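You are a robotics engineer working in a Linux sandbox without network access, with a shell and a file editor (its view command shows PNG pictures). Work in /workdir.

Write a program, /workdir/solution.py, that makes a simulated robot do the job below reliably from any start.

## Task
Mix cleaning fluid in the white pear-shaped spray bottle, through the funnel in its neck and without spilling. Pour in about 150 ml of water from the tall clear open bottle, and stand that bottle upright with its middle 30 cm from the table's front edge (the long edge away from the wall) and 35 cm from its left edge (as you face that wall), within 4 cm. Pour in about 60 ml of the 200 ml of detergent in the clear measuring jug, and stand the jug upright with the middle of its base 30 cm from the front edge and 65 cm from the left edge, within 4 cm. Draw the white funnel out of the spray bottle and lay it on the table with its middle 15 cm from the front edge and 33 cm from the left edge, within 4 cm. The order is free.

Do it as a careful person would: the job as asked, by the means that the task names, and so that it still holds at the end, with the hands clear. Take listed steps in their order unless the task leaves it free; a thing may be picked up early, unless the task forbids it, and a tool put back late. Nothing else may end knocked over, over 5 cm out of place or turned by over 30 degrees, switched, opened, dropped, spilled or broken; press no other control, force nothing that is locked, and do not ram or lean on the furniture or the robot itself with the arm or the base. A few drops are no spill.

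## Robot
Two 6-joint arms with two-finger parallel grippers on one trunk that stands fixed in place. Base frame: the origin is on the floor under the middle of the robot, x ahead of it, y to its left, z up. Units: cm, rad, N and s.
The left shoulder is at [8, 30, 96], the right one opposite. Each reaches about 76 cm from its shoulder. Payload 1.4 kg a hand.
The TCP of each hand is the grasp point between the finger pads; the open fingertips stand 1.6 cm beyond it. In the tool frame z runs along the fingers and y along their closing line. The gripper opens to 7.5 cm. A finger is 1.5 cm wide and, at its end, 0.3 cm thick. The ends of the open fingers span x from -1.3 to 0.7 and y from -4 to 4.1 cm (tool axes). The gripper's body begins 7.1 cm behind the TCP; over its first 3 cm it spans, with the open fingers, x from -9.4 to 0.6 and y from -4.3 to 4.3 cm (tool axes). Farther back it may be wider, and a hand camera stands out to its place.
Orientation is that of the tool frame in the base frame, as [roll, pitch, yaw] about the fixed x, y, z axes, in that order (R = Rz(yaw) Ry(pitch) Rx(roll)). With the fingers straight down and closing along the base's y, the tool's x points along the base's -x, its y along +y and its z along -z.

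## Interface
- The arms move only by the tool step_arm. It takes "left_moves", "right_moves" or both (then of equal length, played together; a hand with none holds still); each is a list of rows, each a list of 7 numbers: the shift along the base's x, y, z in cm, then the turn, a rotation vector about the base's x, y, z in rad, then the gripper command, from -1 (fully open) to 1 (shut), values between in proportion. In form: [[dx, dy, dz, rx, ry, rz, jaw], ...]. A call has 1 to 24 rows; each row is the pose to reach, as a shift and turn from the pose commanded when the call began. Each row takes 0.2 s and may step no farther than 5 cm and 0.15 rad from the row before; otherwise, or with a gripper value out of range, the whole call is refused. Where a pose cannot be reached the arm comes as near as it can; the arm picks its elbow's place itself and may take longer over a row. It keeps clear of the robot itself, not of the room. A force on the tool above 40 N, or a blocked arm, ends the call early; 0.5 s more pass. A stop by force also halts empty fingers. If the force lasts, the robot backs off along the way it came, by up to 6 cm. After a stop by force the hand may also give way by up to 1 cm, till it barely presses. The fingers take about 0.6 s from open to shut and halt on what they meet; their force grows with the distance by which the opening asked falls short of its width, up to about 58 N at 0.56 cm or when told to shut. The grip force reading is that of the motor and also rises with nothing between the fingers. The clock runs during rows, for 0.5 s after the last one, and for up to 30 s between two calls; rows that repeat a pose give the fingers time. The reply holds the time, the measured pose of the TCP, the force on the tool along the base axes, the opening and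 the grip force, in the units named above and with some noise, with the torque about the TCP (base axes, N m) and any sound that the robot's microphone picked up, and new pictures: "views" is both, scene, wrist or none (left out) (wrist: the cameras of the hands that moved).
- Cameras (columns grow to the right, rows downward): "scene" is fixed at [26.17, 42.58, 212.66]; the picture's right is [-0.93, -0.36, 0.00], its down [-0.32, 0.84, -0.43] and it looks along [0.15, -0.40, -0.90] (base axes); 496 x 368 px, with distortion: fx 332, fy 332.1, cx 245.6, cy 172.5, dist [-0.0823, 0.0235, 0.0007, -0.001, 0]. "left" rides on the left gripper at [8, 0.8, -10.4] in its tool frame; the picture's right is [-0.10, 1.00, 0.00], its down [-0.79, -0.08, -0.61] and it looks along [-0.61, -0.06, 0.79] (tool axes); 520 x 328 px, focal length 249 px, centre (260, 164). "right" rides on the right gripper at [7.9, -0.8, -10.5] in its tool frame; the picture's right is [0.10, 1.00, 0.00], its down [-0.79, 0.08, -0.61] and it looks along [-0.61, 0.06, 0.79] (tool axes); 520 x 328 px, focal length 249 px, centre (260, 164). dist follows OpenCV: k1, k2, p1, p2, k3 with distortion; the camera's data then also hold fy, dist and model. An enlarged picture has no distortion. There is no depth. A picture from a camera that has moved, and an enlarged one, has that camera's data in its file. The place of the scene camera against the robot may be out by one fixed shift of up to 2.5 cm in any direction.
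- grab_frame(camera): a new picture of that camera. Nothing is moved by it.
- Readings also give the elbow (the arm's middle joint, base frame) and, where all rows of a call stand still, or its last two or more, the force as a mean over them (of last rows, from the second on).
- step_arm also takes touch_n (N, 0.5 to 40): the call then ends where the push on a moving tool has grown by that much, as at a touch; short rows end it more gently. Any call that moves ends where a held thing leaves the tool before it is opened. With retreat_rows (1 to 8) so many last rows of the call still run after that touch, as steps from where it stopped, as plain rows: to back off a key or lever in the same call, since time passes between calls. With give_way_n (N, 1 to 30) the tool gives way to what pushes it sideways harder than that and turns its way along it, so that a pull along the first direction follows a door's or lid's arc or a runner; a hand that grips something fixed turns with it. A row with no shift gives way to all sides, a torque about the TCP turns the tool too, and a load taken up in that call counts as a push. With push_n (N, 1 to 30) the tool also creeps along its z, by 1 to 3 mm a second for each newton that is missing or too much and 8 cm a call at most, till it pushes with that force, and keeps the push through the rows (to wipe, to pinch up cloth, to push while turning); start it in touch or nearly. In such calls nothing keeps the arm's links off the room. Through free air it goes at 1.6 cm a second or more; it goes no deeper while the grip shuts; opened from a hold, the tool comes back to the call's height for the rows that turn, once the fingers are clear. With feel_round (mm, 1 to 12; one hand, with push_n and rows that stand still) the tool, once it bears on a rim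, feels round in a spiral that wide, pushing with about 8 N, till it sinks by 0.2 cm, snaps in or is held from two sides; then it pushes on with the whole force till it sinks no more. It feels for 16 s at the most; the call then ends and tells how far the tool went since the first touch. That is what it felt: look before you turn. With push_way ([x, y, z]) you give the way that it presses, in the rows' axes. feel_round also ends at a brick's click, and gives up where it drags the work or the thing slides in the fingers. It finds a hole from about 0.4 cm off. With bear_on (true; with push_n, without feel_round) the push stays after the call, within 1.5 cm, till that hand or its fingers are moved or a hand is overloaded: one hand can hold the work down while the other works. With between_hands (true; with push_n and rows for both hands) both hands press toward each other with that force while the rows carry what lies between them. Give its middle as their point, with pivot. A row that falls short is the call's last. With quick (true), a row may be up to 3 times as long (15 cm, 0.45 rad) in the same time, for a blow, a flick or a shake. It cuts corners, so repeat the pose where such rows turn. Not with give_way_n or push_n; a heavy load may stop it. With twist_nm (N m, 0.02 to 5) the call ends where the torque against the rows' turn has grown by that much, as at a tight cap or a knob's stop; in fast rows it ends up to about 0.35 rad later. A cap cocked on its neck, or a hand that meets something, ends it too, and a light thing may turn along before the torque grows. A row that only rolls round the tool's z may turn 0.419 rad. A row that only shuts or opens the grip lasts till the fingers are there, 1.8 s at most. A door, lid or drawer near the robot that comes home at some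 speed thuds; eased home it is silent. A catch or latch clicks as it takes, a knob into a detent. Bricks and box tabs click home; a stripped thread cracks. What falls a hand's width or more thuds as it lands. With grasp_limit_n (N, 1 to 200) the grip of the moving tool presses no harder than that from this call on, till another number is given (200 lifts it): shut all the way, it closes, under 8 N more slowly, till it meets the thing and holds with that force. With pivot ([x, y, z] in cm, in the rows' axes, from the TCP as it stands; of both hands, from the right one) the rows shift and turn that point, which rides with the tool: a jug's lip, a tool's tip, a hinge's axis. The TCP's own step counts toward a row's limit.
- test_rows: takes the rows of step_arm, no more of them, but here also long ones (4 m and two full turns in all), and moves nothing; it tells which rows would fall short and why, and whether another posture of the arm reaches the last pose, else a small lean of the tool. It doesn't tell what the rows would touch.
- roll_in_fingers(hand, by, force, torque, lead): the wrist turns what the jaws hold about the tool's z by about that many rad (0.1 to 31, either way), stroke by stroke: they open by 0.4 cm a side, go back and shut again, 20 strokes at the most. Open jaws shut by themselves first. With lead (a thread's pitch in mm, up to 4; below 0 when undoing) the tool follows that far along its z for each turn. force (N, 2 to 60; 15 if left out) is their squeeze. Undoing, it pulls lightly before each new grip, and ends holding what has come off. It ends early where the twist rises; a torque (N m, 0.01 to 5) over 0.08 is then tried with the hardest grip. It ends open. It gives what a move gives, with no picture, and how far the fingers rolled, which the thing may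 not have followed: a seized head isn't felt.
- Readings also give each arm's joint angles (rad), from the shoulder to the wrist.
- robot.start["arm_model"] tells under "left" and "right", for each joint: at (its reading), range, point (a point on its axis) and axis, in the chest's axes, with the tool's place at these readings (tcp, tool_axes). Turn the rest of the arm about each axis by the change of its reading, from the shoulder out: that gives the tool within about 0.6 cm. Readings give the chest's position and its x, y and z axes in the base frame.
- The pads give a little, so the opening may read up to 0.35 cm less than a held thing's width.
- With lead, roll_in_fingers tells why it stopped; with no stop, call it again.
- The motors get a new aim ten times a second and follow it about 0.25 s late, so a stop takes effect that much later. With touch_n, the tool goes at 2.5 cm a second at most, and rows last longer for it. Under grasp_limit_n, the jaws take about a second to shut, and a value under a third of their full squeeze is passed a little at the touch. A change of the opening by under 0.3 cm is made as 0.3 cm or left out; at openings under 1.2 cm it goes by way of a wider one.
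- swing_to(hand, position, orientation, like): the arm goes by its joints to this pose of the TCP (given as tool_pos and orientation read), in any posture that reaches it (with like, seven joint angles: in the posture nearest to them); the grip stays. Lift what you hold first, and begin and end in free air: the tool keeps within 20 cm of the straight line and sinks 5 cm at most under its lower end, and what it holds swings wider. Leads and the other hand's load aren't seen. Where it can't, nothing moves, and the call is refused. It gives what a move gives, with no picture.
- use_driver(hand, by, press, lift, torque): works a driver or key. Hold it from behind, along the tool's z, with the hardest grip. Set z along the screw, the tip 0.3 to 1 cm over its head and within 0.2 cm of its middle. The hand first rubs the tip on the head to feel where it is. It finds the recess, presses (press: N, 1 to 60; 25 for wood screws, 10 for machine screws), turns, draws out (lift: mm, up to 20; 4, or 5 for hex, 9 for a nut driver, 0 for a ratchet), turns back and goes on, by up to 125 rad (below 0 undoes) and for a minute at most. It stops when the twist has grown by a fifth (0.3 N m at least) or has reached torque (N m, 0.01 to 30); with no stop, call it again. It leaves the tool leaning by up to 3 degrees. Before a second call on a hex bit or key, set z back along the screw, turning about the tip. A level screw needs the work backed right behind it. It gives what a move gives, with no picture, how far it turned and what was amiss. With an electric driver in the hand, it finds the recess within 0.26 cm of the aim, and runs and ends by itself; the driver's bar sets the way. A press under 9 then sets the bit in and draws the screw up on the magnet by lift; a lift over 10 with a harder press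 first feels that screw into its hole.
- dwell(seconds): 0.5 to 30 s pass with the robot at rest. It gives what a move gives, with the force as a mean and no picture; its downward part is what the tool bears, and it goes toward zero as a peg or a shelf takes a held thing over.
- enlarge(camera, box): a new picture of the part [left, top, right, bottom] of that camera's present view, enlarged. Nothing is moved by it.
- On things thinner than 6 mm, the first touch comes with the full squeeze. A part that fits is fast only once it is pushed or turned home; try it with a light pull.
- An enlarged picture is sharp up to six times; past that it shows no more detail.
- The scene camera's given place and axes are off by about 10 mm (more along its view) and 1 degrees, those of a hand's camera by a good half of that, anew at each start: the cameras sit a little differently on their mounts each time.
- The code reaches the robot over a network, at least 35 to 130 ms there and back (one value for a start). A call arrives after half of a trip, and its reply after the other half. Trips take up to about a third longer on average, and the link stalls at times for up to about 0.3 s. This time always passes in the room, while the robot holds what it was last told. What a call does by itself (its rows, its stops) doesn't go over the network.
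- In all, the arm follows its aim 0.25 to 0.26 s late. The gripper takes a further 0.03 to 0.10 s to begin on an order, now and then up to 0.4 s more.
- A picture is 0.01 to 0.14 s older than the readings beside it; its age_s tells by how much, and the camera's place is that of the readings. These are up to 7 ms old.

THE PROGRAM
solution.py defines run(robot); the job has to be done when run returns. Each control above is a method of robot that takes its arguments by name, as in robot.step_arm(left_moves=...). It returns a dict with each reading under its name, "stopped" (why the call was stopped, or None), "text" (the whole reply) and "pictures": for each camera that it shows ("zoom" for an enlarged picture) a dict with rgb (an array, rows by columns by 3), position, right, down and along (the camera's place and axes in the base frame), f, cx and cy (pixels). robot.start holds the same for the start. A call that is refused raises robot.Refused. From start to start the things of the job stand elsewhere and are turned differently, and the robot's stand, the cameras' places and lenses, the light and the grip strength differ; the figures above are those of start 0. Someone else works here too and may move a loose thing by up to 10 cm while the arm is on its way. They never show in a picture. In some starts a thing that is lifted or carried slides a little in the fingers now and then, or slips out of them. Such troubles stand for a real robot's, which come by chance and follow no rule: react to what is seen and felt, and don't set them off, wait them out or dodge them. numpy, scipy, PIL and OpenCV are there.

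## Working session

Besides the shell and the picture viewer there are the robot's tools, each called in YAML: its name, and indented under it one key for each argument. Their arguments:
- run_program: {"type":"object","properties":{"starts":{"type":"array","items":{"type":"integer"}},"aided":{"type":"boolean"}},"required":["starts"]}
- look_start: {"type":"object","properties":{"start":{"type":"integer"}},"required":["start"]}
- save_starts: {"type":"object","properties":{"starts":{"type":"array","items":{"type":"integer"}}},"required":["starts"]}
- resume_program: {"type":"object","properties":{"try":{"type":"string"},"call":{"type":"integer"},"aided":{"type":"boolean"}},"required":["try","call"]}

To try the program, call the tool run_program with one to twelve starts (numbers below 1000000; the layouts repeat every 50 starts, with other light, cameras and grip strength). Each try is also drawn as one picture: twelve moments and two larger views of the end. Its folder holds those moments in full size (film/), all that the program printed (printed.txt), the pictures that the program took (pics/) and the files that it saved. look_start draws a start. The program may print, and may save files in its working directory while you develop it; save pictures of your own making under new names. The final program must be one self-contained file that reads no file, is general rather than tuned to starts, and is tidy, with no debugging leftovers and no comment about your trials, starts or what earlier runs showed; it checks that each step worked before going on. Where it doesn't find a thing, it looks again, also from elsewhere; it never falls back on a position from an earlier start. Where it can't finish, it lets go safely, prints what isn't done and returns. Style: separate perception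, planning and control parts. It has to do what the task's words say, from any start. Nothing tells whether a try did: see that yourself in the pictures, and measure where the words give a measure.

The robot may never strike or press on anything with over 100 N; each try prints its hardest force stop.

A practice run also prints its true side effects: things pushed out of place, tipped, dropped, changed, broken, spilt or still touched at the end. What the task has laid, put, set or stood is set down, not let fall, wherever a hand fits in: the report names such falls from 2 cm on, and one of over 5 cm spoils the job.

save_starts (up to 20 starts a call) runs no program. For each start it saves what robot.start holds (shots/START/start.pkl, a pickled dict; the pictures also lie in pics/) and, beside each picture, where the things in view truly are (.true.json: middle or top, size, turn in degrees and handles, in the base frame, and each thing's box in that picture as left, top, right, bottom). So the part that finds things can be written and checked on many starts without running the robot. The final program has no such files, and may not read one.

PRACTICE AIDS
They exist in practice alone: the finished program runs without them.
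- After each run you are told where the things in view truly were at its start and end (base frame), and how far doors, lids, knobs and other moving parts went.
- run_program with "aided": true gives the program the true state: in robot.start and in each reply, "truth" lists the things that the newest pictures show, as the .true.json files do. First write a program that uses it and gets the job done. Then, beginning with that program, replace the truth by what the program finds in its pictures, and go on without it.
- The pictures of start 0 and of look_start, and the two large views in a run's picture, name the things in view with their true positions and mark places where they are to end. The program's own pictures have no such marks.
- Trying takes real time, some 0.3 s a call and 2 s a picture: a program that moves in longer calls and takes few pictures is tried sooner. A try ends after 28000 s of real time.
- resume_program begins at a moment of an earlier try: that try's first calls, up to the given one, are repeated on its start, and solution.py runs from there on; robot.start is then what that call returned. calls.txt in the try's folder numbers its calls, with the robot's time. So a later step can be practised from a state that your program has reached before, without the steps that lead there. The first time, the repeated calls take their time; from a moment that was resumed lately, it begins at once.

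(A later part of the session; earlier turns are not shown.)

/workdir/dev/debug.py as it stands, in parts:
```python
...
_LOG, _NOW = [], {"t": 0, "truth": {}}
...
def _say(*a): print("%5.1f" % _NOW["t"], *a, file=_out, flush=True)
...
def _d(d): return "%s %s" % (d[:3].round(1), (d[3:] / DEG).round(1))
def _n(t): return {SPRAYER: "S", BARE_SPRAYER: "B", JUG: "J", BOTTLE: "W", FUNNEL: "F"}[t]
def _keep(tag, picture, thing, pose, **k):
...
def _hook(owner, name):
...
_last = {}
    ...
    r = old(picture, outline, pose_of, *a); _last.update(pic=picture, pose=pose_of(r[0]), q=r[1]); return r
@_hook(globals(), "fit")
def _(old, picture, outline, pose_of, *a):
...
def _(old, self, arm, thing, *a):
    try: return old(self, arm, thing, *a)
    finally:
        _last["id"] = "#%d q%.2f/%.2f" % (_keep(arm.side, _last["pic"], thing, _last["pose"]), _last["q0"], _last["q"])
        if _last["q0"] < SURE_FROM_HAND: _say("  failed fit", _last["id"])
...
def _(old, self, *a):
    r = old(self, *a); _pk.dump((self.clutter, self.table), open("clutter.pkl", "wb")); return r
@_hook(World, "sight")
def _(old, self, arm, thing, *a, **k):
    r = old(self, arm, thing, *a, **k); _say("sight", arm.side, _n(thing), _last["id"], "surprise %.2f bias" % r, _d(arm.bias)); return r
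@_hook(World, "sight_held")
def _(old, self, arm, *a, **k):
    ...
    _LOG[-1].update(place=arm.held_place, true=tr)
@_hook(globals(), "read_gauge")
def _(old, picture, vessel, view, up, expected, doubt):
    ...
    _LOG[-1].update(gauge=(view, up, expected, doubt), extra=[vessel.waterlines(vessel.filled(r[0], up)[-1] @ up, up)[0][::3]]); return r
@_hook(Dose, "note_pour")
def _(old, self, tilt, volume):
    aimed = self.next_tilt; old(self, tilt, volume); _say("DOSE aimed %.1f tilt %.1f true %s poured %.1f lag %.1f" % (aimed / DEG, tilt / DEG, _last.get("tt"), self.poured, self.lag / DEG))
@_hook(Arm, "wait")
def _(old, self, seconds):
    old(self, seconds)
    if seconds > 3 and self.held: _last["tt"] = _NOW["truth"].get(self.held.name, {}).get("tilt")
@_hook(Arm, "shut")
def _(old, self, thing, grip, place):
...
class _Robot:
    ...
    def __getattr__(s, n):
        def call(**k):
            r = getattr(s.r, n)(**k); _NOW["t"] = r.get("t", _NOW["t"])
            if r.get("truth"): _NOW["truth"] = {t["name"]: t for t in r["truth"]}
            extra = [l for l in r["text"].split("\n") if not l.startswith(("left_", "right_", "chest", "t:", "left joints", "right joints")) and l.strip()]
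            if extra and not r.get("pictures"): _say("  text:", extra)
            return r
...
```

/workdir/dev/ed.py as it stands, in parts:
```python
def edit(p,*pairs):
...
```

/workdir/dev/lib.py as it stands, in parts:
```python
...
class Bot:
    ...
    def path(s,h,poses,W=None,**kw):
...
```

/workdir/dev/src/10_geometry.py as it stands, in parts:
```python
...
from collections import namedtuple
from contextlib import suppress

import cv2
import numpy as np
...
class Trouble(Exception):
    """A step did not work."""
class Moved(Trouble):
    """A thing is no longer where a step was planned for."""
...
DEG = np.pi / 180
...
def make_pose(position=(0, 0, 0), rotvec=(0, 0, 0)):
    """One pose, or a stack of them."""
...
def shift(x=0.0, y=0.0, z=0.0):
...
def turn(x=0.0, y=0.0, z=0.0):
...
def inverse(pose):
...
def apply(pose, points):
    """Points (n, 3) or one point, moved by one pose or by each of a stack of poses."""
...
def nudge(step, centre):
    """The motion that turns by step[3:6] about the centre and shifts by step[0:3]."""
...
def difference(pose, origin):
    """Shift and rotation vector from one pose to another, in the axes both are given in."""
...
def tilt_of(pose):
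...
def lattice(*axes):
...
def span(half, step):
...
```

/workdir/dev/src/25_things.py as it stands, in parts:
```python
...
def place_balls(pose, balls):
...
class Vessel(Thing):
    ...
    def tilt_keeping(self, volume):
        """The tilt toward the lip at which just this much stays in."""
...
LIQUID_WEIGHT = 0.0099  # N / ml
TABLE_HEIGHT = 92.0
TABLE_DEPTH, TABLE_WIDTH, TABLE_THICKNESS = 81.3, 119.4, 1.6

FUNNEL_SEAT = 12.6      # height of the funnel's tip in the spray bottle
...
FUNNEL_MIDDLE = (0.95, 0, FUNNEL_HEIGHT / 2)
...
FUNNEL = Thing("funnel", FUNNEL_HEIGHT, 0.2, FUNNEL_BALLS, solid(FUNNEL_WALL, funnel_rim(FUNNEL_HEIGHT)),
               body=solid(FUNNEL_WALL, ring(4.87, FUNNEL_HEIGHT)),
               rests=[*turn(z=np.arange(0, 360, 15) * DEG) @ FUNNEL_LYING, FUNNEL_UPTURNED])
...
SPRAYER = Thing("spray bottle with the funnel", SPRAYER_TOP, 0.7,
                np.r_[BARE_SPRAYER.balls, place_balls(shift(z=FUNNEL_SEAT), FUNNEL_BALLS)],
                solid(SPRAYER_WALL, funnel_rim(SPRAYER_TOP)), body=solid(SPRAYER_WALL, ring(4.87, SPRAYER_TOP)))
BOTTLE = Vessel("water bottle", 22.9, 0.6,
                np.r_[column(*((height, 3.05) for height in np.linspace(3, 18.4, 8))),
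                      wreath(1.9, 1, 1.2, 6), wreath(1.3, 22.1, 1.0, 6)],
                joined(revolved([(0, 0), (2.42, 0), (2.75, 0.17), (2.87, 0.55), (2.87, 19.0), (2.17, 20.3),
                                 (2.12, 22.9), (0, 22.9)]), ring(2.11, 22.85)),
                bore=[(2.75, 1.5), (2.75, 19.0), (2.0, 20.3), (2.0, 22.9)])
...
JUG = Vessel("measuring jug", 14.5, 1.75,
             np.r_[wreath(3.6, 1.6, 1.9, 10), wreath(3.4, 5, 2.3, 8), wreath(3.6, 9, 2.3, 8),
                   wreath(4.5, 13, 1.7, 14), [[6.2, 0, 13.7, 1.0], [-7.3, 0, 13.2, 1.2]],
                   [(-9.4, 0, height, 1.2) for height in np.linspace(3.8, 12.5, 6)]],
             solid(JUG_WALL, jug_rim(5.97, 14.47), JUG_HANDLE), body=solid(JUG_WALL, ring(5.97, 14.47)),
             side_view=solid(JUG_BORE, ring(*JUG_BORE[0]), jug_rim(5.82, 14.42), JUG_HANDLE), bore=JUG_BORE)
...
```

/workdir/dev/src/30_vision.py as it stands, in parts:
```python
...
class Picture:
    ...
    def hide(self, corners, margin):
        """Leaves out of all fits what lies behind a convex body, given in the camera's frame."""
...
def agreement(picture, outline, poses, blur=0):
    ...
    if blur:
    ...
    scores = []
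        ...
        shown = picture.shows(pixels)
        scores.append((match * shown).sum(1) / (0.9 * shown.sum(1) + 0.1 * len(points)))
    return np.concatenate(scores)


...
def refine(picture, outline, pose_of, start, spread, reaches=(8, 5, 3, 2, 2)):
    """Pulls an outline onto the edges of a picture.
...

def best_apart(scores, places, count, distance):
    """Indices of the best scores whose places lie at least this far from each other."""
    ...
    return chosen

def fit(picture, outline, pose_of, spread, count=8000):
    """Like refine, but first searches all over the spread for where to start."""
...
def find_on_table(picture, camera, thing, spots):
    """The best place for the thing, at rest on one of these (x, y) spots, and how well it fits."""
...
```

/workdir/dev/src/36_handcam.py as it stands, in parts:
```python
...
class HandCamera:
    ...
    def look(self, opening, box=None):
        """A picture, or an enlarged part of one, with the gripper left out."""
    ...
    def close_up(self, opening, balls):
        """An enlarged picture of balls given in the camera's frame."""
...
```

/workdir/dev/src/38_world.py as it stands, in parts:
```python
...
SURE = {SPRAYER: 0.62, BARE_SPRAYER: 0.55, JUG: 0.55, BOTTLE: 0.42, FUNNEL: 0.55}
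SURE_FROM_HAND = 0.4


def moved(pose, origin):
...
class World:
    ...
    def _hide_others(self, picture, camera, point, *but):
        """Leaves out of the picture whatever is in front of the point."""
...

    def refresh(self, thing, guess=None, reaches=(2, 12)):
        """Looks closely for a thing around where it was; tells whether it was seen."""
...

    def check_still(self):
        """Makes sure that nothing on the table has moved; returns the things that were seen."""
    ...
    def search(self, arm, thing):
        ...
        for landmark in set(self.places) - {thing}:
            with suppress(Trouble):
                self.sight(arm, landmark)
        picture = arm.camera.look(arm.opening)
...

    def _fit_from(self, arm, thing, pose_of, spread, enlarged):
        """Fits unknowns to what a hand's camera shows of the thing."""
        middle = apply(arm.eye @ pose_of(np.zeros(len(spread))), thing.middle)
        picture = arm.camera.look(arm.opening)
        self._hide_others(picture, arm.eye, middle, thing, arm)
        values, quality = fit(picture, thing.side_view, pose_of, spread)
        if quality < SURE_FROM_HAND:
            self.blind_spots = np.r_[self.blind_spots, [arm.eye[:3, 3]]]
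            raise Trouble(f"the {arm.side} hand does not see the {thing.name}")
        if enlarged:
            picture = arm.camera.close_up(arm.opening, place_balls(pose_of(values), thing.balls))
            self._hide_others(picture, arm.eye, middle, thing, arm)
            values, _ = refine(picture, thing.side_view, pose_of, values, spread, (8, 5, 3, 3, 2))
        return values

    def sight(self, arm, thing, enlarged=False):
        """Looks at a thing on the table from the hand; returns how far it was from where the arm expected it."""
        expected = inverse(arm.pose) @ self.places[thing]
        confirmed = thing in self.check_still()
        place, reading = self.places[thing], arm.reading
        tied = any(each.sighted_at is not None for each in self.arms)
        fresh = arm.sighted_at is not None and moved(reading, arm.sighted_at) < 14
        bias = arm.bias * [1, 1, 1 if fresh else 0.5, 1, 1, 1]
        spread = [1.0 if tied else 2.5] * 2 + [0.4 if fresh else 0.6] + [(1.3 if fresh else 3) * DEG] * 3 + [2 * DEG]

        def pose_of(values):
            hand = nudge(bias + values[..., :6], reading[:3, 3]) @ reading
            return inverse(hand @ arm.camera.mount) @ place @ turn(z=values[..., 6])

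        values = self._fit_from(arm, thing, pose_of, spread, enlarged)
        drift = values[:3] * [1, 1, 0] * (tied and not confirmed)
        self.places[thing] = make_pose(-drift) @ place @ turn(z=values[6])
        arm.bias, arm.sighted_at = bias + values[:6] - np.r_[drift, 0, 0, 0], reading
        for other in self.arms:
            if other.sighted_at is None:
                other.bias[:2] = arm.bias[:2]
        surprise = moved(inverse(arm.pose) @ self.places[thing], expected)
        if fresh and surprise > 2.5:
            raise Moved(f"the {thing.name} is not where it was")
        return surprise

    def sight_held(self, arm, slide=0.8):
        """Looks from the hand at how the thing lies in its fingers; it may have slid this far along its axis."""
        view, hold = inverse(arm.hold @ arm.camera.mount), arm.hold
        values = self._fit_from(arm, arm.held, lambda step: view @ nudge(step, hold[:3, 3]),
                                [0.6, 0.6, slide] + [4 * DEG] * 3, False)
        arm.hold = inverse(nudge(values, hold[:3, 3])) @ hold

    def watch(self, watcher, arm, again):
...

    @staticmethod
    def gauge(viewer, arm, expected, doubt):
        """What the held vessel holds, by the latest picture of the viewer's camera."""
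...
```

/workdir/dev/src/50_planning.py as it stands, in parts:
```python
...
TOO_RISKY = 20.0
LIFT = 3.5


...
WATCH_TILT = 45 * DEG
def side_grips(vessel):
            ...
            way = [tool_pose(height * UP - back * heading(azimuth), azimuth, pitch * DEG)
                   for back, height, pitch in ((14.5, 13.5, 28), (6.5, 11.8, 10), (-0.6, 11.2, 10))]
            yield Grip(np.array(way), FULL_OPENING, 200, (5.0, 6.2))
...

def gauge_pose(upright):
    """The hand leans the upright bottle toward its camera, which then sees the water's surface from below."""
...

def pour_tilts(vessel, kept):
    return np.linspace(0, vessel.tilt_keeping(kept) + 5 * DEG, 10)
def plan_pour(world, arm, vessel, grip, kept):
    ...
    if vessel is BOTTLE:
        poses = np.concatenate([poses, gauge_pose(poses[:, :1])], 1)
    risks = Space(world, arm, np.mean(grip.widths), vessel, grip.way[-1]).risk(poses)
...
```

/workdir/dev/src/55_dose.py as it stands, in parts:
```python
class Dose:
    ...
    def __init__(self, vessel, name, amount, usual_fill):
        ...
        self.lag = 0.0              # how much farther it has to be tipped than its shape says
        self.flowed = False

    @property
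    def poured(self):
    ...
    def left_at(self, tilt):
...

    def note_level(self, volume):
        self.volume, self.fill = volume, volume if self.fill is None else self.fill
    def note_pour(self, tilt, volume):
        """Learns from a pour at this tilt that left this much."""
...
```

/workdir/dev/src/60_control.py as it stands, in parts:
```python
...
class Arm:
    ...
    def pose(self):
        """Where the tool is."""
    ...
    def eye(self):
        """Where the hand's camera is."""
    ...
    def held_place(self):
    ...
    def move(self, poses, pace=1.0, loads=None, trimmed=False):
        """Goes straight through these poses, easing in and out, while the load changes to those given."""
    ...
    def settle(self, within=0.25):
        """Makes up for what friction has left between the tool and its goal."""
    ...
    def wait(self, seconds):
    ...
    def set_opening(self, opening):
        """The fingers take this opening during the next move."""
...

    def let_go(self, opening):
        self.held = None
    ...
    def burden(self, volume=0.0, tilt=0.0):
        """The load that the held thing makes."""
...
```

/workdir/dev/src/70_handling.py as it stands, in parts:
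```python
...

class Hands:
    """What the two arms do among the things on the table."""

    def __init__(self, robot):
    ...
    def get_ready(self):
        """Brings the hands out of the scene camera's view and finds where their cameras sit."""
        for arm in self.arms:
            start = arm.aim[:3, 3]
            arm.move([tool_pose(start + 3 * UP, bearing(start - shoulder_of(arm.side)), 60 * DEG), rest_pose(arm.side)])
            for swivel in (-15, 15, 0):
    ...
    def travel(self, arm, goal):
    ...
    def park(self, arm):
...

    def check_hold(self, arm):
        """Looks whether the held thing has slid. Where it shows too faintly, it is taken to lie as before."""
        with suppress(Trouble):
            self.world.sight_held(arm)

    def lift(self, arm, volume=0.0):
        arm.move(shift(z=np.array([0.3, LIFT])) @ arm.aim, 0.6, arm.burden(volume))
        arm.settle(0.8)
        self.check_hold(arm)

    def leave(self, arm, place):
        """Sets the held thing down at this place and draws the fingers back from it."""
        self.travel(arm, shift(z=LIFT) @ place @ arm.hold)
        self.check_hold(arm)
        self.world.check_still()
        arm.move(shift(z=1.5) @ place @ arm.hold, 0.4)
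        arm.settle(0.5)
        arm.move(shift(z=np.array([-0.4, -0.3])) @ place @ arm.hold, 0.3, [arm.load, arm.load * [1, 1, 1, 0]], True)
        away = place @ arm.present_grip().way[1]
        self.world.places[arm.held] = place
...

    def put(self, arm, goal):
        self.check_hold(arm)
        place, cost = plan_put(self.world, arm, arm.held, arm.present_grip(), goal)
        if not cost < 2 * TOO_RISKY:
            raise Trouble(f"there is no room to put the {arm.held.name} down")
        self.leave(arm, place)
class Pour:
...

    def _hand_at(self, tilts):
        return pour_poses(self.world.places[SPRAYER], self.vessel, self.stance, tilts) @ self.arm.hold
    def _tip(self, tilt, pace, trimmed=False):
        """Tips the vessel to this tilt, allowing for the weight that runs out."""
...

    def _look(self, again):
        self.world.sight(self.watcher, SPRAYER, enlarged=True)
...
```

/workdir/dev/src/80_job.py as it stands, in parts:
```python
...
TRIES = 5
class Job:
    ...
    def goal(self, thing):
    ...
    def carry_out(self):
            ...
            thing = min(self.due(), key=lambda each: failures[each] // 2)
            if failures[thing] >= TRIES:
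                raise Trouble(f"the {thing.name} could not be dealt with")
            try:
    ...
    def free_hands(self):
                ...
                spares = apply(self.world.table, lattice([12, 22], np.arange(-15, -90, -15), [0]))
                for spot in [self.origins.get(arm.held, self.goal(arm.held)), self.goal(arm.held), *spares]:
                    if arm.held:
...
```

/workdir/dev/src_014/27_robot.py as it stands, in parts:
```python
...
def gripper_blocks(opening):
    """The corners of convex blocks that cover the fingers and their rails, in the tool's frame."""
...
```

View /workdir/dev/m.png

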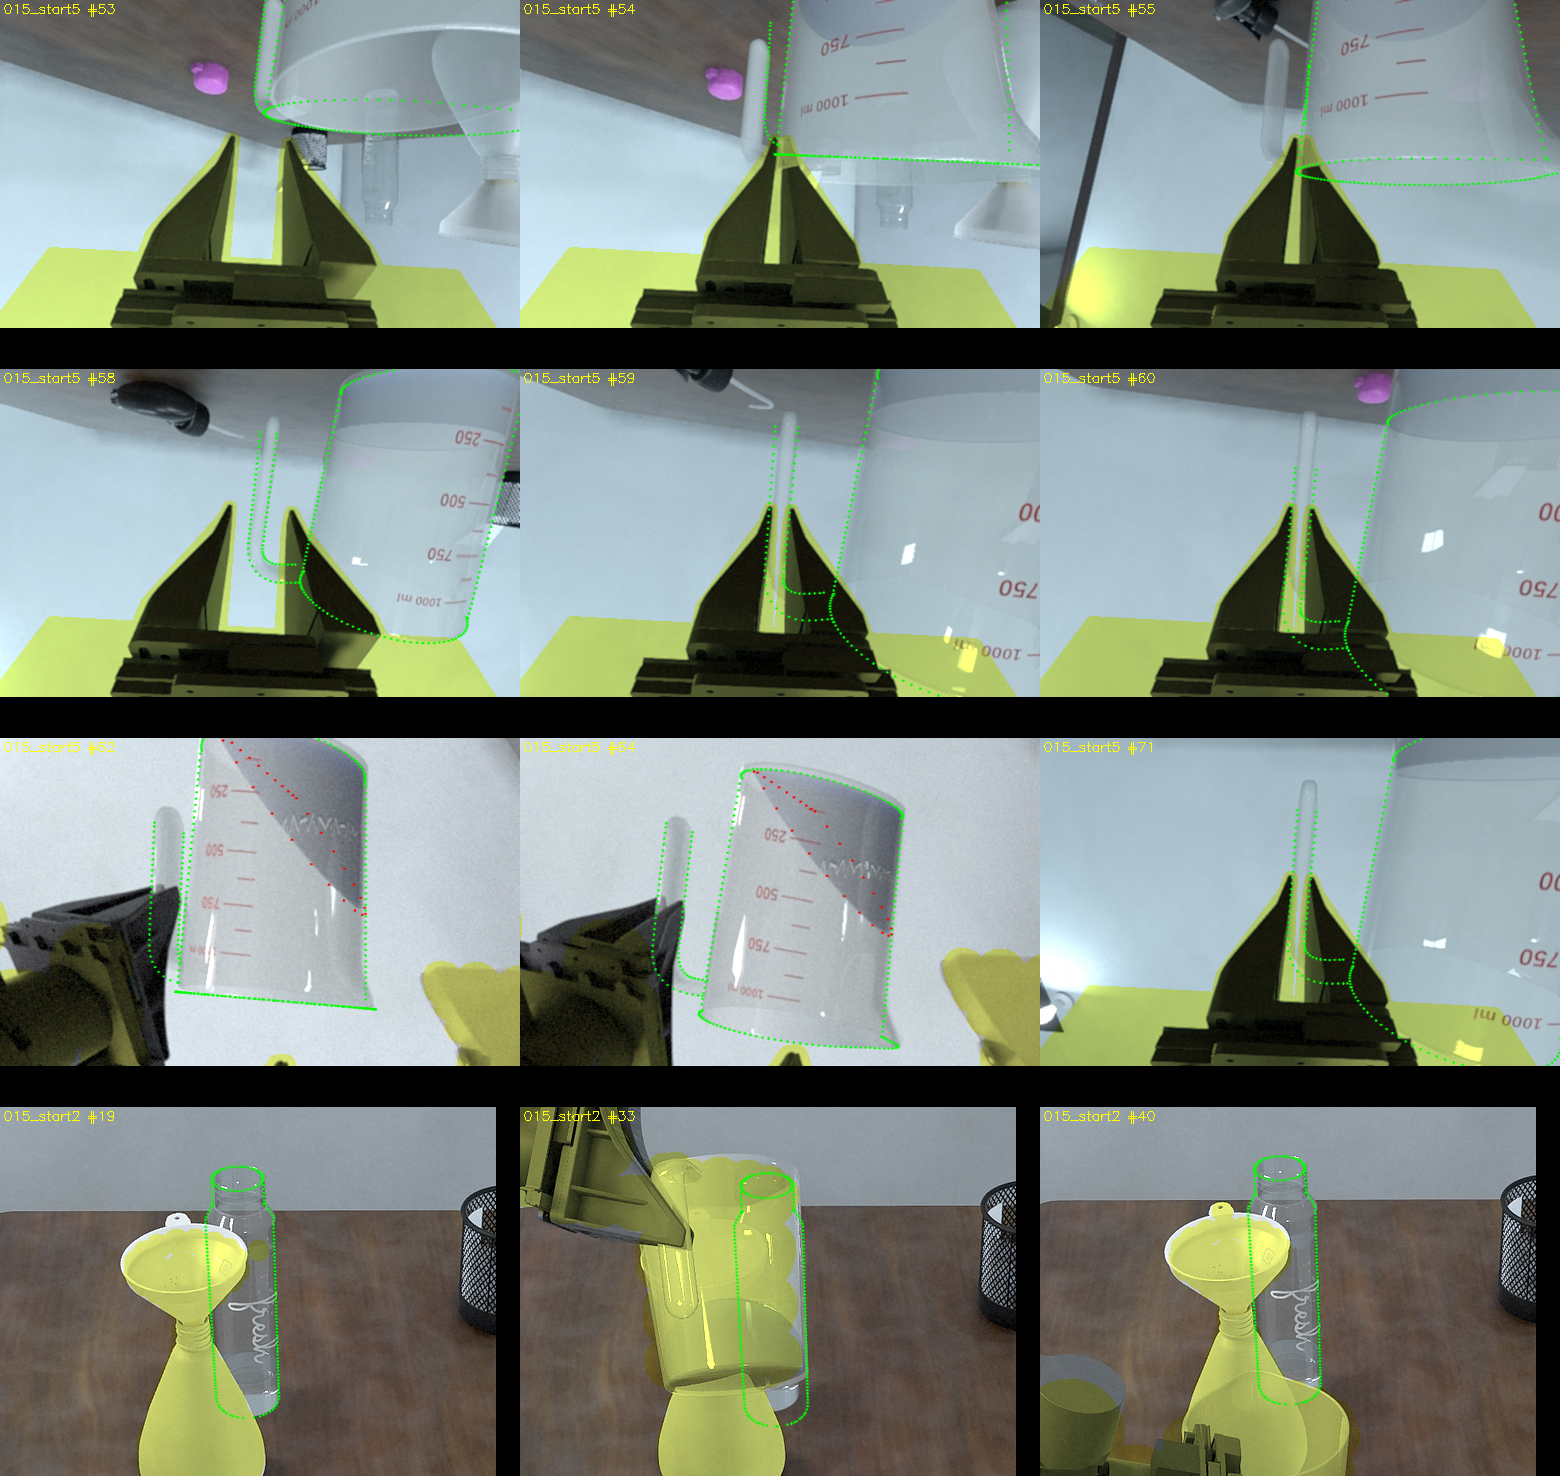

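```bash
cd /workdir; cat > /tmp/e.py <<'E'
import sys; sys.path.insert(0,'/workdir/dev')
from ed import edit
edit('30_vision.py',
("(match * shown).sum(1) / (0.9 * shown.sum(1) + 0.1 * len(points)))","(match * shown).mean(1) / np.maximum(0.9 * shown.mean(1) + 0.1, 0.4))"),
('''def best_apart(''','''def agreement_near(picture, outline, view, centre):
    """The agreement of an outline at this pose in the camera's frame, give or take a little."""
    return refine(picture, outline, lambda step: view @ nudge(step, centre), np.zeros(6),
                  [0.12] * 3 + [0.4 * DEG] * 3, (4, 3, 2))[1]


def best_apart('''))
edit('38_world.py',
("SURE_FROM_HAND = 0.4\n","SURE_FROM_HAND = 0.4\nCLEARLY_BETTER = 0.06   # a fit has to be this much better than what is believed to replace it\n"),
(("    def refresh(","    def check_still"),'''    def _close_up(self, thing, place, reach):
        picture = self.scene.close_up(apply(place, thing.middle), 14 + reach)
        self._hide_others(picture, self.scene.pose, place[:3, 3], thing)
        return picture

    def refresh(self, thing, guess=None, reaches=(2, 12)):
        """Looks closely for a thing around where it was; tells whether it was seen."""
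        known, guess = guess is None, self.places[thing] if guess is None else guess
        for reach in reaches:
            picture = self._close_up(thing, guess, reach)
            spots = apply(guess, thing.middle)[:2] + lattice(span(reach, 0.35), span(reach, 0.35))
            place, quality = find_on_table(picture, self.scene.pose, thing, spots)
            if quality > SURE[thing]:
                unmoved = agreement_near(picture, thing.outline, inverse(self.scene.pose) @ guess, thing.middle)
                if not known or quality > unmoved + CLEARLY_BETTER:
                    self.places[thing] = make_pose(place[:3, 3] - guess[:3, 3]) @ guess if thing.round else place
                return True
        return False

    def find_drop(self, arm):
        """How much lower than expected the thing hangs that an arm has just lifted."""
        thing, place = arm.held, arm.held_place
        picture, view = self._close_up(thing, place, 2), inverse(self.scene.pose)
        drops = np.arange(0, LIFT + 2, 0.75)
        fits = [refine(picture, thing.outline, lambda step: view @ nudge(step, arm.pose[:3, 3]) @ lower,
                       np.zeros(6), [0.3, 0.3, 0.6] + [1 * DEG] * 3, (5, 3, 2)) for lower in shift(z=-drops) @ place]
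        best = np.argmax([quality for _, quality in fits] - CLEARLY_BETTER * (drops > 1))
        return drops[best] - fits[best][0][2]

'''),
(("    def _fit_from(","    def sight(")  ,'''    def _fit_from(self, arm, thing, pose_of, spread, enlarged):
        """Fits unknowns to what a hand's camera shows of the thing. Also tells whether they clearly differ from 0."""
        expected = pose_of(np.zeros(len(spread)))

        def cleared(picture):
            self._hide_others(picture, arm.eye, apply(arm.eye @ expected, thing.middle), thing, arm)
            for holder in self.arms:
                for corners in gripper_blocks(holder.opening) * (holder.held is thing and holder is not arm):
                    picture.hide(apply(inverse(arm.eye) @ holder.pose, corners), 2)
            return picture

        picture = cleared(arm.camera.look(arm.opening))
        values, quality = fit(picture, thing.side_view, pose_of, spread)
        if quality < SURE_FROM_HAND:
            self.blind_spots = np.r_[self.blind_spots, [arm.eye[:3, 3]]]
            raise Trouble(f"the {arm.side} hand does not see the {thing.name}")
        if enlarged:
            picture = cleared(arm.camera.close_up(arm.opening, place_balls(pose_of(values), thing.balls)))
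            values, quality = refine(picture, thing.side_view, pose_of, values, spread, (8, 5, 3, 3, 2))
        return values, quality > agreement_near(picture, thing.side_view, expected, thing.middle) + CLEARLY_BETTER

'''),
("        values = self._fit_from(arm, thing, pose_of, spread, enlarged)\n","        values, _ = self._fit_from(arm, thing, pose_of, spread, enlarged)\n"),
(("    def sight_held(","    @staticmethod"),'''    def check_seen(self, arm, thing):
        """Makes sure that a thing is still where this hand, which has not moved, last saw it."""
        self.check_still()
        view = inverse(arm.eye) @ self.places[thing]
        values, changed = self._fit_from(arm, thing, lambda step: view @ nudge(step, thing.middle),
                                         [1, 1, 0.1] + [0.3 * DEG] * 3, False)
        if changed and np.linalg.norm(values[:3]) > 0.7:
            raise Moved(f"the {thing.name} has moved")

    def sight_held(self, arm):
        """Looks from the hand at how the thing lies in its fingers. The bottle's ends are out of its view."""
        view, hold = inverse(arm.hold @ arm.camera.mount), arm.hold
        values, changed = self._fit_from(arm, arm.held, lambda step: view @ nudge(step, hold[:3, 3]),
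                                         [0.6, 0.6, 0.02 if arm.held is BOTTLE else 0.6] + [4 * DEG] * 3, False)
        if changed:
            arm.hold = inverse(nudge(values, hold[:3, 3])) @ hold

    def watch(self, watcher, arm, again):
        """Looks from the other hand at the held thing; returns how far it has slid along its axis.

        What else a first look finds amiss is laid to the arm's bias; what a later one finds, to the hold.
        """
        place, hold = arm.held_place, arm.hold
        view, play = inverse(watcher.eye) @ place, (1.2 if arm.held is BOTTLE else 3) * DEG
        values, changed = self._fit_from(watcher, arm.held, lambda step: view @ nudge(step, hold[:3, 3]),
                                         [1, 1, 1.6, play, play, play], True)
        seen = place @ nudge(values, hold[:3, 3])
        if not again:
            arm.hold = shift(z=-values[2] * (values[2] < -1.8)) @ hold
            arm.bias = difference(seen @ arm.hold, arm.reading)
        elif changed:
            arm.hold = inverse(seen) @ arm.pose
        return arm.hold[2, 3] - hold[2, 3]

'''))
edit('25_things.py',("TABLE_HEIGHT = 92.0\n","TABLE_HEIGHT = 92.0\nLIFT = 3.5              # things are carried this high over the table\n"))
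edit('50_planning.py',("LIFT = 3.5\n",""),
("((14.5, 13.5, 28), (6.5, 11.8, 10), (-0.6, 11.2, 10))","((14.5, 13.5, 28), (6.5, 12.2, 11), (-0.6, 11.7, 11))"),
(("def gauge_pose","def pour_tilts"),'''def gauge_pose(upright, volume):
    """The hand leans the bottle till its camera, which looks up at the water's surface, sees the table mirrored there."""
    return upright @ turn(y=-np.interp(volume, [120, 270], [15, 0]) * DEG)


'''),
("gauge_pose(poses[:, :1])","gauge_pose(poses[:, :1], kept)"))
edit('70_handling.py',
('''        for arm in self.arms:
            arm.set_opening(FULL_OPENING)
''','''        for arm in [each for each in self.arms if not each.held]:
            arm.set_opening(FULL_OPENING)
'''),
(("    def check_hold(","    def leave("),'''    def check_hold(self, arm):
        """Looks whether the held thing has turned. Where it shows too faintly, as the jug does, it is left at that."""
        if arm.held is not JUG:
            with suppress(Trouble):
                self.world.sight_held(arm)

    def lift(self, arm, volume=0.0):
        arm.move(shift(z=np.array([0.3, LIFT])) @ arm.aim, 0.6, arm.burden(volume))
        arm.settle(0.8)
        self.check_hold(arm)
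        drop = self.world.find_drop(arm)
        if drop > MOST_SLIDE:
            arm.slid(drop)
            raise Trouble(f"the {arm.held.name} slid in the fingers")

'''),
('''        self.travel(arm, shift(z=LIFT) @ place @ arm.hold)
''','''        self.travel(arm, shift(z=LIFT) @ place @ arm.hold)
'''),
('''        away = place @''','''        early = (arm.reading - arm.goal)[2, 3]
        if early > 1.3:
            arm.slid(early)
            arm.move(shift(z=-0.3) @ place @ arm.hold, 0.3)
        away = place @'''),
('''    def put(self, arm, goal):
''','''    def put(self, arm, goal, limit=2 * TOO_RISKY):
'''),
('''        if not cost < 2 * TOO_RISKY:
            raise Trouble(f"there is no room to put''','''        if not cost < limit:
            raise Trouble(f"there is no room to put'''),
('''

class Hands:''','''
MOST_SLIDE = 1.8    # a vessel that has slid farther is put down and taken anew


class Hands:'''),
(("        bias = arm.bias\n","    def _hand_at"),'''        bias = arm.bias
        try:
            self._pour_dose()
        finally:
            if arm.held:
                self._tip(0.0, 0.6)
            arm.bias = bias
        hands.park(self.watcher)

    def _pour_dose(self):
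        dose = self.dose
        self._tip(WATCH_TILT, 0.6)
        self.world.sight(self.watcher, SPRAYER, enlarged=True)
        self.world.watch(self.watcher, self.arm, again=False)
        dose.note_level(self._measure(dose.volume, 0.3 * dose.amount))
        for _ in range(9):
            if dose.done:
                return
            if (self.arm.hold - self.arm.grip.way[-1])[2, 3] > MOST_SLIDE:
                raise Trouble(f"the {self.vessel.name} slid in the fingers")
            dose.note_pour(self._trickle())
            self._look()
            dose.note_level(self._measure(dose.volume, 0.25 * dose.amount))
        raise Trouble(f"too little runs out of the {self.vessel.name}")

'''),
(("    def _look(",None),'''    def _look(self):
        """Checks that the funnel is where it was; returns how far the vessel has slid in the fingers."""
        self.world.check_seen(self.watcher, SPRAYER)
        return self.world.watch(self.watcher, self.arm, again=True)

    def _measure(self, expected, doubt):
        """The detergent shows to the watcher; water only to a camera that looks up at its surface from near by."""
        if self.vessel is JUG:
            return self.world.gauge(self.watcher, self.arm, expected, doubt)
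        for _ in range(3):
            self._tip(0.0, 0.6)
            volume = self._measure_water(expected, doubt)
            self._tip(WATCH_TILT, 0.6)
            if abs(self._look()) < 0.4:
                return volume
        raise Trouble(f"the {self.vessel.name} keeps sliding in the fingers")

    def _measure_water(self, expected, doubt):
        for guess in (expected, expected + 70, expected - 70):
            self.arm.move(gauge_pose(self._hand_at(0.0), guess), 0.5)
            self.arm.wait(1.0)
            self.hands.check_hold(self.arm)
            with suppress(Trouble):
                return self.world.gauge(self.arm, self.arm, expected, doubt)
        raise Trouble(f"the level in the {self.vessel.name} does not show")

    def _trickle(self):
        """Lets the next part of the dose run out; returns the tilt at which it did."""
        arm, aim = self.arm, self.dose.next_tilt
        try:
            self._tip(self.dose.brink - 5 * DEG, 0.4)
            arm.settle()
            self._tip(aim - 1.5 * DEG, 0.12, trimmed=True)
            self._tip(self.tilt + np.clip(aim - tilt_of(arm.held_place), 0, 3 * DEG), 0.12, trimmed=True)
            arm.wait(self.FLOW_TIME)
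            return tilt_of(arm.held_place)
        finally:
            if arm.held:
                self.tilt = tilt_of(arm.aim @ inverse(arm.hold))
                self._tip(WATCH_TILT, 0.5, trimmed=True)
'''))
edit('60_control.py',('''    def let_go(self''','''    def slid(self, drop):
        """Notes that the held thing hangs this much lower than was thought."""
        self.hold = inverse(shift(z=-drop) @ self.held_place) @ self.pose

    def let_go(self'''))
edit('55_dose.py',("        self.flowed = False\n","        self.flowed = False\n        self.last_pour = None       # the tilt of a pour that is not yet measured, and the volume before it\n"),
(("    def note_level",None),'''    def note_pour(self, tilt):
        self.last_pour, self.volume = (tilt, self.volume), self.left_at(tilt)

    def note_level(self, volume):
        """Takes a measured volume, and learns from it how the last pour went."""
        if self.last_pour:
            tilt, before = self.last_pour
            lag, ran = tilt - self.vessel.tilt_keeping(volume), before - volume > 0.05 * self.amount
            self.lag, self.flowed = lag if ran else max(lag, self.lag), self.flowed or ran
        self.volume, self.last_pour = volume, None
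        if self.fill is None:
            self.fill = volume
'''))
edit('80_job.py',
('''            if failures[thing] >= TRIES:
''','''            if failures[thing] >= TRIES or any(arm.held for arm in self.hands.arms):
'''),
(("                for spot in [self.origins","            with suppress(Trouble):\n                self.hands.park"),'''                spots = [self.origins.get(arm.held, self.goal(arm.held)), self.goal(arm.held), *spares]
                for limit, spot in product((TOO_RISKY, np.inf), spots):
                    if arm.held:
                        with suppress(Trouble):
                            self.hands.put(arm, spot, limit)
'''))
edit('10_geometry.py',("from contextlib import suppress\n","from contextlib import suppress\nfrom itertools import product\n"))
edit('/workdir/dev/debug.py',
('''@_hook(globals(), "fit")''','''@_hook(globals(), "agreement_near")
def _(old, *a):
    keep = dict(_last); r = old(*a); _last.update(keep, h0=r); return r
@_hook(World, "find_drop")
def _(old, self, arm):
    r = old(self, arm); tr = _NOW["truth"].get(arm.held.name, {})
    _say("drop %.1f foot believed %.1f true" % (r, arm.held_place[2, 3]), tr.get("foot_top_z"), "#%d" % _keep("scene", _last["pic"], arm.held, inverse(self.scene.pose) @ shift(z=-r) @ arm.held_place)); return r
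@_hook(globals(), "fit")'''),
('''"#%d q%.2f/%.2f" % (_keep(arm.side, _last["pic"], thing, _last["pose"]), _last["q0"], _last["q"])''','''"#%d q%.2f/%.2f/%.2f" % (_keep(arm.side, _last["pic"], thing, _last["pose"]), _last["q0"], _last["q"], _last.get("h0", 0))'''),
(('''@_hook(World, "sight_held")''','''@_hook(globals(), "read_gauge")'''),'''def _err(arm):
    tr = _NOW["truth"].get(arm.held.name)
    if not tr: return ""
    m = apply(arm.held_place, {FUNNEL: FUNNEL_MIDDLE, JUG: (-1.35, 0, 7.25), BOTTLE: (0, 0, 11.45)}[arm.held])
    return "tilt %.1f/%s err %s" % (tilt_of(arm.held_place) / DEG, tr.get("tilt"), (m - tr["centre"] - _NOW.get("off", 0)).round(1))
@_hook(World, "sight_held")
def _(old, self, arm, *a, **k):
    h = arm.hold; old(self, arm, *a, **k)
    _say("held", _n(arm.held), _last["id"], "" if h is arm.hold else "HOLD " + _d(difference(arm.hold, h)), _err(arm))
    _LOG[-1].update(place=arm.held_place)
@_hook(World, "watch")
def _(old, self, watcher, arm, again):
    h, b = arm.hold, arm.bias; r = old(self, watcher, arm, again)
    _say("watch", _n(arm.held), _last["id"], "" if np.allclose(h, arm.hold) else "HOLD " + _d(difference(arm.hold, h)), "" if again else "bias " + _d(arm.bias - b), _err(arm))
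    _LOG[-1].update(place=arm.held_place); return r
'''),
(('''@_hook(Dose, "note_pour")''','''@_hook(Arm, "wait")'''),'''@_hook(Dose, "note_pour")
def _(old, self, tilt):
    _last["aimed"] = self.next_tilt; old(self, tilt)
@_hook(Dose, "note_level")
def _(old, self, volume):
    p = self.last_pour; old(self, volume)
    if p: _say("DOSE aimed %.1f tilt %.1f true %s poured %.1f lag %.1f" % (_last["aimed"] / DEG, p[0] / DEG, _last.get("tt"), self.poured, self.lag / DEG))
'''),
('''    r = old(self, *a); _pk.dump(''','''    r = old(self, *a)
    if "off" not in _NOW and SPRAYER in self.places and "spray bottle" in _NOW["truth"]: _NOW["off"] = (self.places[SPRAYER][:3, 3] - _NOW["truth"]["spray bottle"]["centre"]) * [1, 1, 0]
    _pk.dump('''),
('''_NOW["truth"] = {t["name"]: t for t in r["truth"]}''','''_NOW["truth"].update({t["name"]: t for t in r["truth"]})'''))
E
python /tmp/e.py && bash dev/build.sh dev
cat > dev/v.sh <<'E'
# v.sh RUN [pattern]: key lines
cd /workdir/runs; for d in $(ls -d $1_start* | sort -V); do echo "== $d"; grep -E "${2:-GAUGE|DOSE|TROUBLE|drop|HOLD|bias \[.*err|MOVED|text|Error}" $d/debug.txt | cut -c1-${W:-150} | head -${H:-70}; done
E
```

```text
2047 lines
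```

run_program:
  starts: [1,2,5,6]
  aided: true

```text
start 1: the program ran to its end; ended at 552 s after 477 calls; force stops 0; side effects: none; picture: runs/017_start1/film.png
truly, at the start (base frame, cm): water bottle middle [53.9, 24.0, 103.4], turned 62.0 degrees; spray bottle middle [55.0, -1.5, 100.2], turned 12.0 degrees; brown table top [74.5, -15.0, 92.0], turned -90.0 degrees; measuring jug middle [56.3, -32.2, 99.2], turned 80.0 degrees; funnel middle [54.1, -1.7, 109.4], turned 12.0 degrees; spray head middle [65.3, -42.0, 93.5], turned to -0.0 degrees (shut 0.0, open 360.0)
truly, at the end (base frame, cm): water bottle middle [65.4, 9.6, 103.4], turned 10.0 degrees; spray bottle middle [55.3, -1.5, 100.2], turned 13.0 degrees; brown table top [74.5, -15.0, 92.0], turned -90.0 degrees; measuring jug middle [63.9, -18.8, 99.2], turned 103.0 degrees; funnel middle [49.6, 11.2, 94.1], turned -46.0 degrees; spray head middle [65.3, -42.0, 93.5], turned to -0.0 degrees (shut 0.0, open 360.0); spray head collar middle [68.1, -39.6, 93.8], turned 130.0 degrees; spray nozzle middle [67.7, -46.2, 93.0], turned to 90.0 degrees (shut 0.0, open 180.0); spray head trigger middle [69.6, -43.3, 93.4], turned to -0.0 degrees (shut 0.0, open 20.0)
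truly, parts that move: spray head turns from 0 (shut) to 360 (open) degrees: -0 at the start, -0 to -0 on the way, -0 at the end; spray nozzle turns from 0 (shut) to 180 (open) degrees: 90 at the start, 90 to 90 on the way, 90 at the end; dip tube turns from 0 (shut) to 60 (open) degrees: 0 at the start, 0 to 0 on the way, 0 at the end; spray head trigger turns from 0 (shut) to 20 (open) degrees: -0 at the start, -0 to -0 on the way, -0 at the end; dip tube turns from 0 (shut) to 60 (open) degrees: -0 at the start, -0 to -0 on the way, -0 at the end; dip tube turns from 0 (shut) to 60 (open) degrees: -0.4 at the start, -0.4 to -0.4 on the way, -0.4 at the end; dip tube turns from 0 (shut) to 60 (open) degrees: -0.6 at the start, -0.6 to -0.6 on the way, -0.6 at the end; dip tube turns from 0 (shut) to 60 (open) degrees: -0 at the start, -0 to -0 on the way, -0 at the end
Trying again, as the right hand does not see the water bottle.
Trying again, as the right hand does not see the water bottle.
Trying again, as the water bottle has moved.
Trying again, as the right arm stopped: out of reach.
Trying again, as no arm has room to pick the funnel up.
Trying again, as no arm has room to pick the funnel up.
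Trying again, as no arm has room to pick the funnel up.
Trying again, as no arm has room to pick the funnel up.
Trying again, as no arm has room to pick the funnel up.
Giving up, as the funnel could not be dealt with.
Poured about 168 ml of water.
Poured about 60 ml of detergent.
Not done: putting the funnel in its place.

start 2: the program ran to its end; ended at 537 s after 413 calls; force stops 0; side effects: none; picture: runs/017_start2/film.png
truly, at the start (base frame, cm): water bottle middle [57.8, 16.1, 103.4], turned 61.0 degrees; spray bottle middle [59.6, -2.3, 100.2], turned -82.0 degrees; brown table top [74.5, -15.0, 92.0], turned -90.0 degrees; measuring jug middle [51.4, -32.3, 99.2], turned 171.0 degrees; funnel middle [59.5, -1.4, 109.4], turned -81.0 degrees; spray head middle [65.3, -42.0, 93.5], turned to -0.0 degrees (shut 0.0, open 360.0); spray nozzle middle [67.7, -46.2, 93.0], turned to 90.0 degrees (shut 0.0, open 180.0)
truly, at the end (base frame, cm): water bottle middle [62.0, 11.4, 103.4], turned 36.0 degrees; spray bottle middle [59.8, -2.4, 100.2], turned -79.0 degrees; brown table top [74.5, -15.0, 92.0], turned -90.0 degrees; measuring jug middle [64.8, -22.3, 99.2], turned -47.0 degrees; funnel middle [48.1, 9.3, 94.2], turned 49.0 degrees; spray head middle [65.3, -42.0, 93.5], turned to -0.0 degrees (shut 0.0, open 360.0); spray head collar middle [68.1, -39.6, 93.8], turned 130.0 degrees; spray nozzle middle [67.7, -46.2, 93.0], turned to 90.0 degrees (shut 0.0, open 180.0)
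truly, parts that move: spray head turns from 0 (shut) to 360 (open) degrees: -0 at the start, -0 to -0 on the way, -0 at the end; spray nozzle turns from 0 (shut) to 180 (open) degrees: 90 at the start, 90 to 90 on the way, 90 at the end; dip tube turns from 0 (shut) to 60 (open) degrees: -0 at the start, -0.4 to -0 on the way, -0.4 at the end; spray head trigger turns from 0 (shut) to 20 (open) degrees: -0 at the start, -0 to -0 on the way, -0 at the end; dip tube turns from 0 (shut) to 60 (open) degrees: -0 at the start, -0 to -0 on the way, -0 at the end; dip tube turns from 0 (shut) to 60 (open) degrees: -0.4 at the start, -0.4 to -0.4 on the way, -0.4 at the end; dip tube turns from 0 (shut) to 60 (open) degrees: -0 at the start, -0 to -0 on the way, -0 at the end; dip tube turns from 0 (shut) to 60 (open) degrees: -0.6 at the start, -0.6 to -0.6 on the way, -0.6 at the end
Trying again, as the level in the water bottle does not show.
Poured about 193 ml of water.
Poured about 67 ml of detergent.
All done.

start 5: the program ran to its end; ended at 353 s after 289 calls; force stops 0; side effects: none; picture: runs/017_start5/film.png
truly, at the start (base frame, cm): water bottle middle [47.1, 12.0, 103.4], turned 110.0 degrees; spray bottle middle [45.5, -2.4, 100.2], turned -10.0 degrees; brown table top [69.5, -15.0, 92.0], turned -90.0 degrees; measuring jug middle [51.9, -22.2, 99.2], turned 8.0 degrees; funnel middle [44.6, -2.2, 109.4], turned -10.0 degrees; spray head middle [60.3, -42.0, 93.5], turned to -0.0 degrees (shut 0.0, open 360.0); spray head collar middle [63.1, -39.6, 93.8], turned 130.0 degrees; spray head trigger middle [64.6, -43.3, 93.4], turned to -0.0 degrees (shut 0.0, open 20.0)
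truly, at the end (base frame, cm): water bottle middle [60.2, 9.8, 103.4], turned 115.0 degrees; spray bottle middle [45.6, -2.6, 100.2], turned -12.0 degrees; brown table top [69.5, -15.0, 92.0], turned -90.0 degrees; measuring jug middle [60.0, -21.4, 99.2], turned -77.0 degrees; funnel middle [45.3, 11.7, 94.2], turned 31.0 degrees; spray head middle [60.3, -42.0, 93.5], turned to -0.0 degrees (shut 0.0, open 360.0); spray head collar middle [63.1, -39.6, 93.8], turned 130.0 degrees; spray head trigger middle [64.6, -43.3, 93.4], turned to -0.0 degrees (shut 0.0, open 20.0)
truly, parts that move: spray head turns from 0 (shut) to 360 (open) degrees: -0 at the start, -0 to -0 on the way, -0 at the end; spray head trigger turns from 0 (shut) to 20 (open) degrees: -0 at the start, -0 to -0 on the way, -0 at the end; spray nozzle turns from 0 (shut) to 180 (open) degrees: 90 at the start, 90 to 90 on the way, 90 at the end; dip tube turns from 0 (shut) to 60 (open) degrees: -0.3 at the start, -0.6 to -0.3 on the way, -0.6 at the end; dip tube turns from 0 (shut) to 60 (open) degrees: -0.6 at the start, -0.6 to -0.6 on the way, -0.6 at the end; dip tube turns from 0 (shut) to 60 (open) degrees: -0 at the start, -0 to -0 on the way, -0 at the end; dip tube turns from 0 (shut) to 60 (open) degrees: -0.3 at the start, -0.3 to -0.3 on the way, -0.3 at the end
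Poured about 170 ml of water.
Poured about 67 ml of detergent.
All done.

start 6: the program ran to its end; ended at 760 s after 647 calls; force stops 0; side effects: water bottle tipped; picture: runs/017_start6/film.png
truly, at the start (base frame, cm): water bottle middle [54.6, 15.3, 103.4], turned -40.0 degrees; spray bottle middle [57.2, -12.5, 100.2], turned 179.0 degrees; brown table top [74.5, -25.0, 92.0], turned -90.0 degrees; measuring jug middle [48.8, -30.8, 99.2], turned -48.0 degrees; funnel middle [58.1, -12.5, 109.4], turned 180.0 degrees; spray head middle [65.3, -52.0, 93.5], turned to -0.0 degrees (shut 0.0, open 360.0)
truly, at the end (base frame, cm): water bottle middle [41.8, 7.1, 94.9], turned -32.0 degrees; spray bottle middle [57.2, -12.5, 100.2], turned 179.0 degrees; brown table top [74.5, -25.0, 92.0], turned -90.0 degrees; measuring jug middle [63.1, -32.5, 99.2], turned -92.0 degrees; funnel middle [58.1, -12.5, 109.5], turned 179.0 degrees; spray head middle [65.3, -52.0, 93.5], turned to -0.0 degrees (shut 0.0, open 360.0); spray head collar middle [68.1, -49.6, 93.8], turned 130.0 degrees
truly, parts that move: spray head turns from 0 (shut) to 360 (open) degrees: -0 at the start, -0 to -0 on the way, -0 at the end; spray head trigger turns from 0 (shut) to 20 (open) degrees: -0 at the start, -0 to -0 on the way, -0 at the end; spray nozzle turns from 0 (shut) to 180 (open) degrees: 90 at the start, 90 to 90 on the way, 90 at the end
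Trying again, as too little runs out of the water bottle.
Trying again, as the right arm stopped: out of reach.
Trying again, as something holds the right hand back.
Trying again, as the water bottle was not found.
Trying again, as the water bottle was not found.
Trying again, as the water bottle was not found.
Giving up, as the water bottle could not be dealt with.
Poured about 28 ml of water.
Poured about 76 ml of detergent.
Not done: pouring the water, putting the water bottle in its place, putting the funnel in its place.
```

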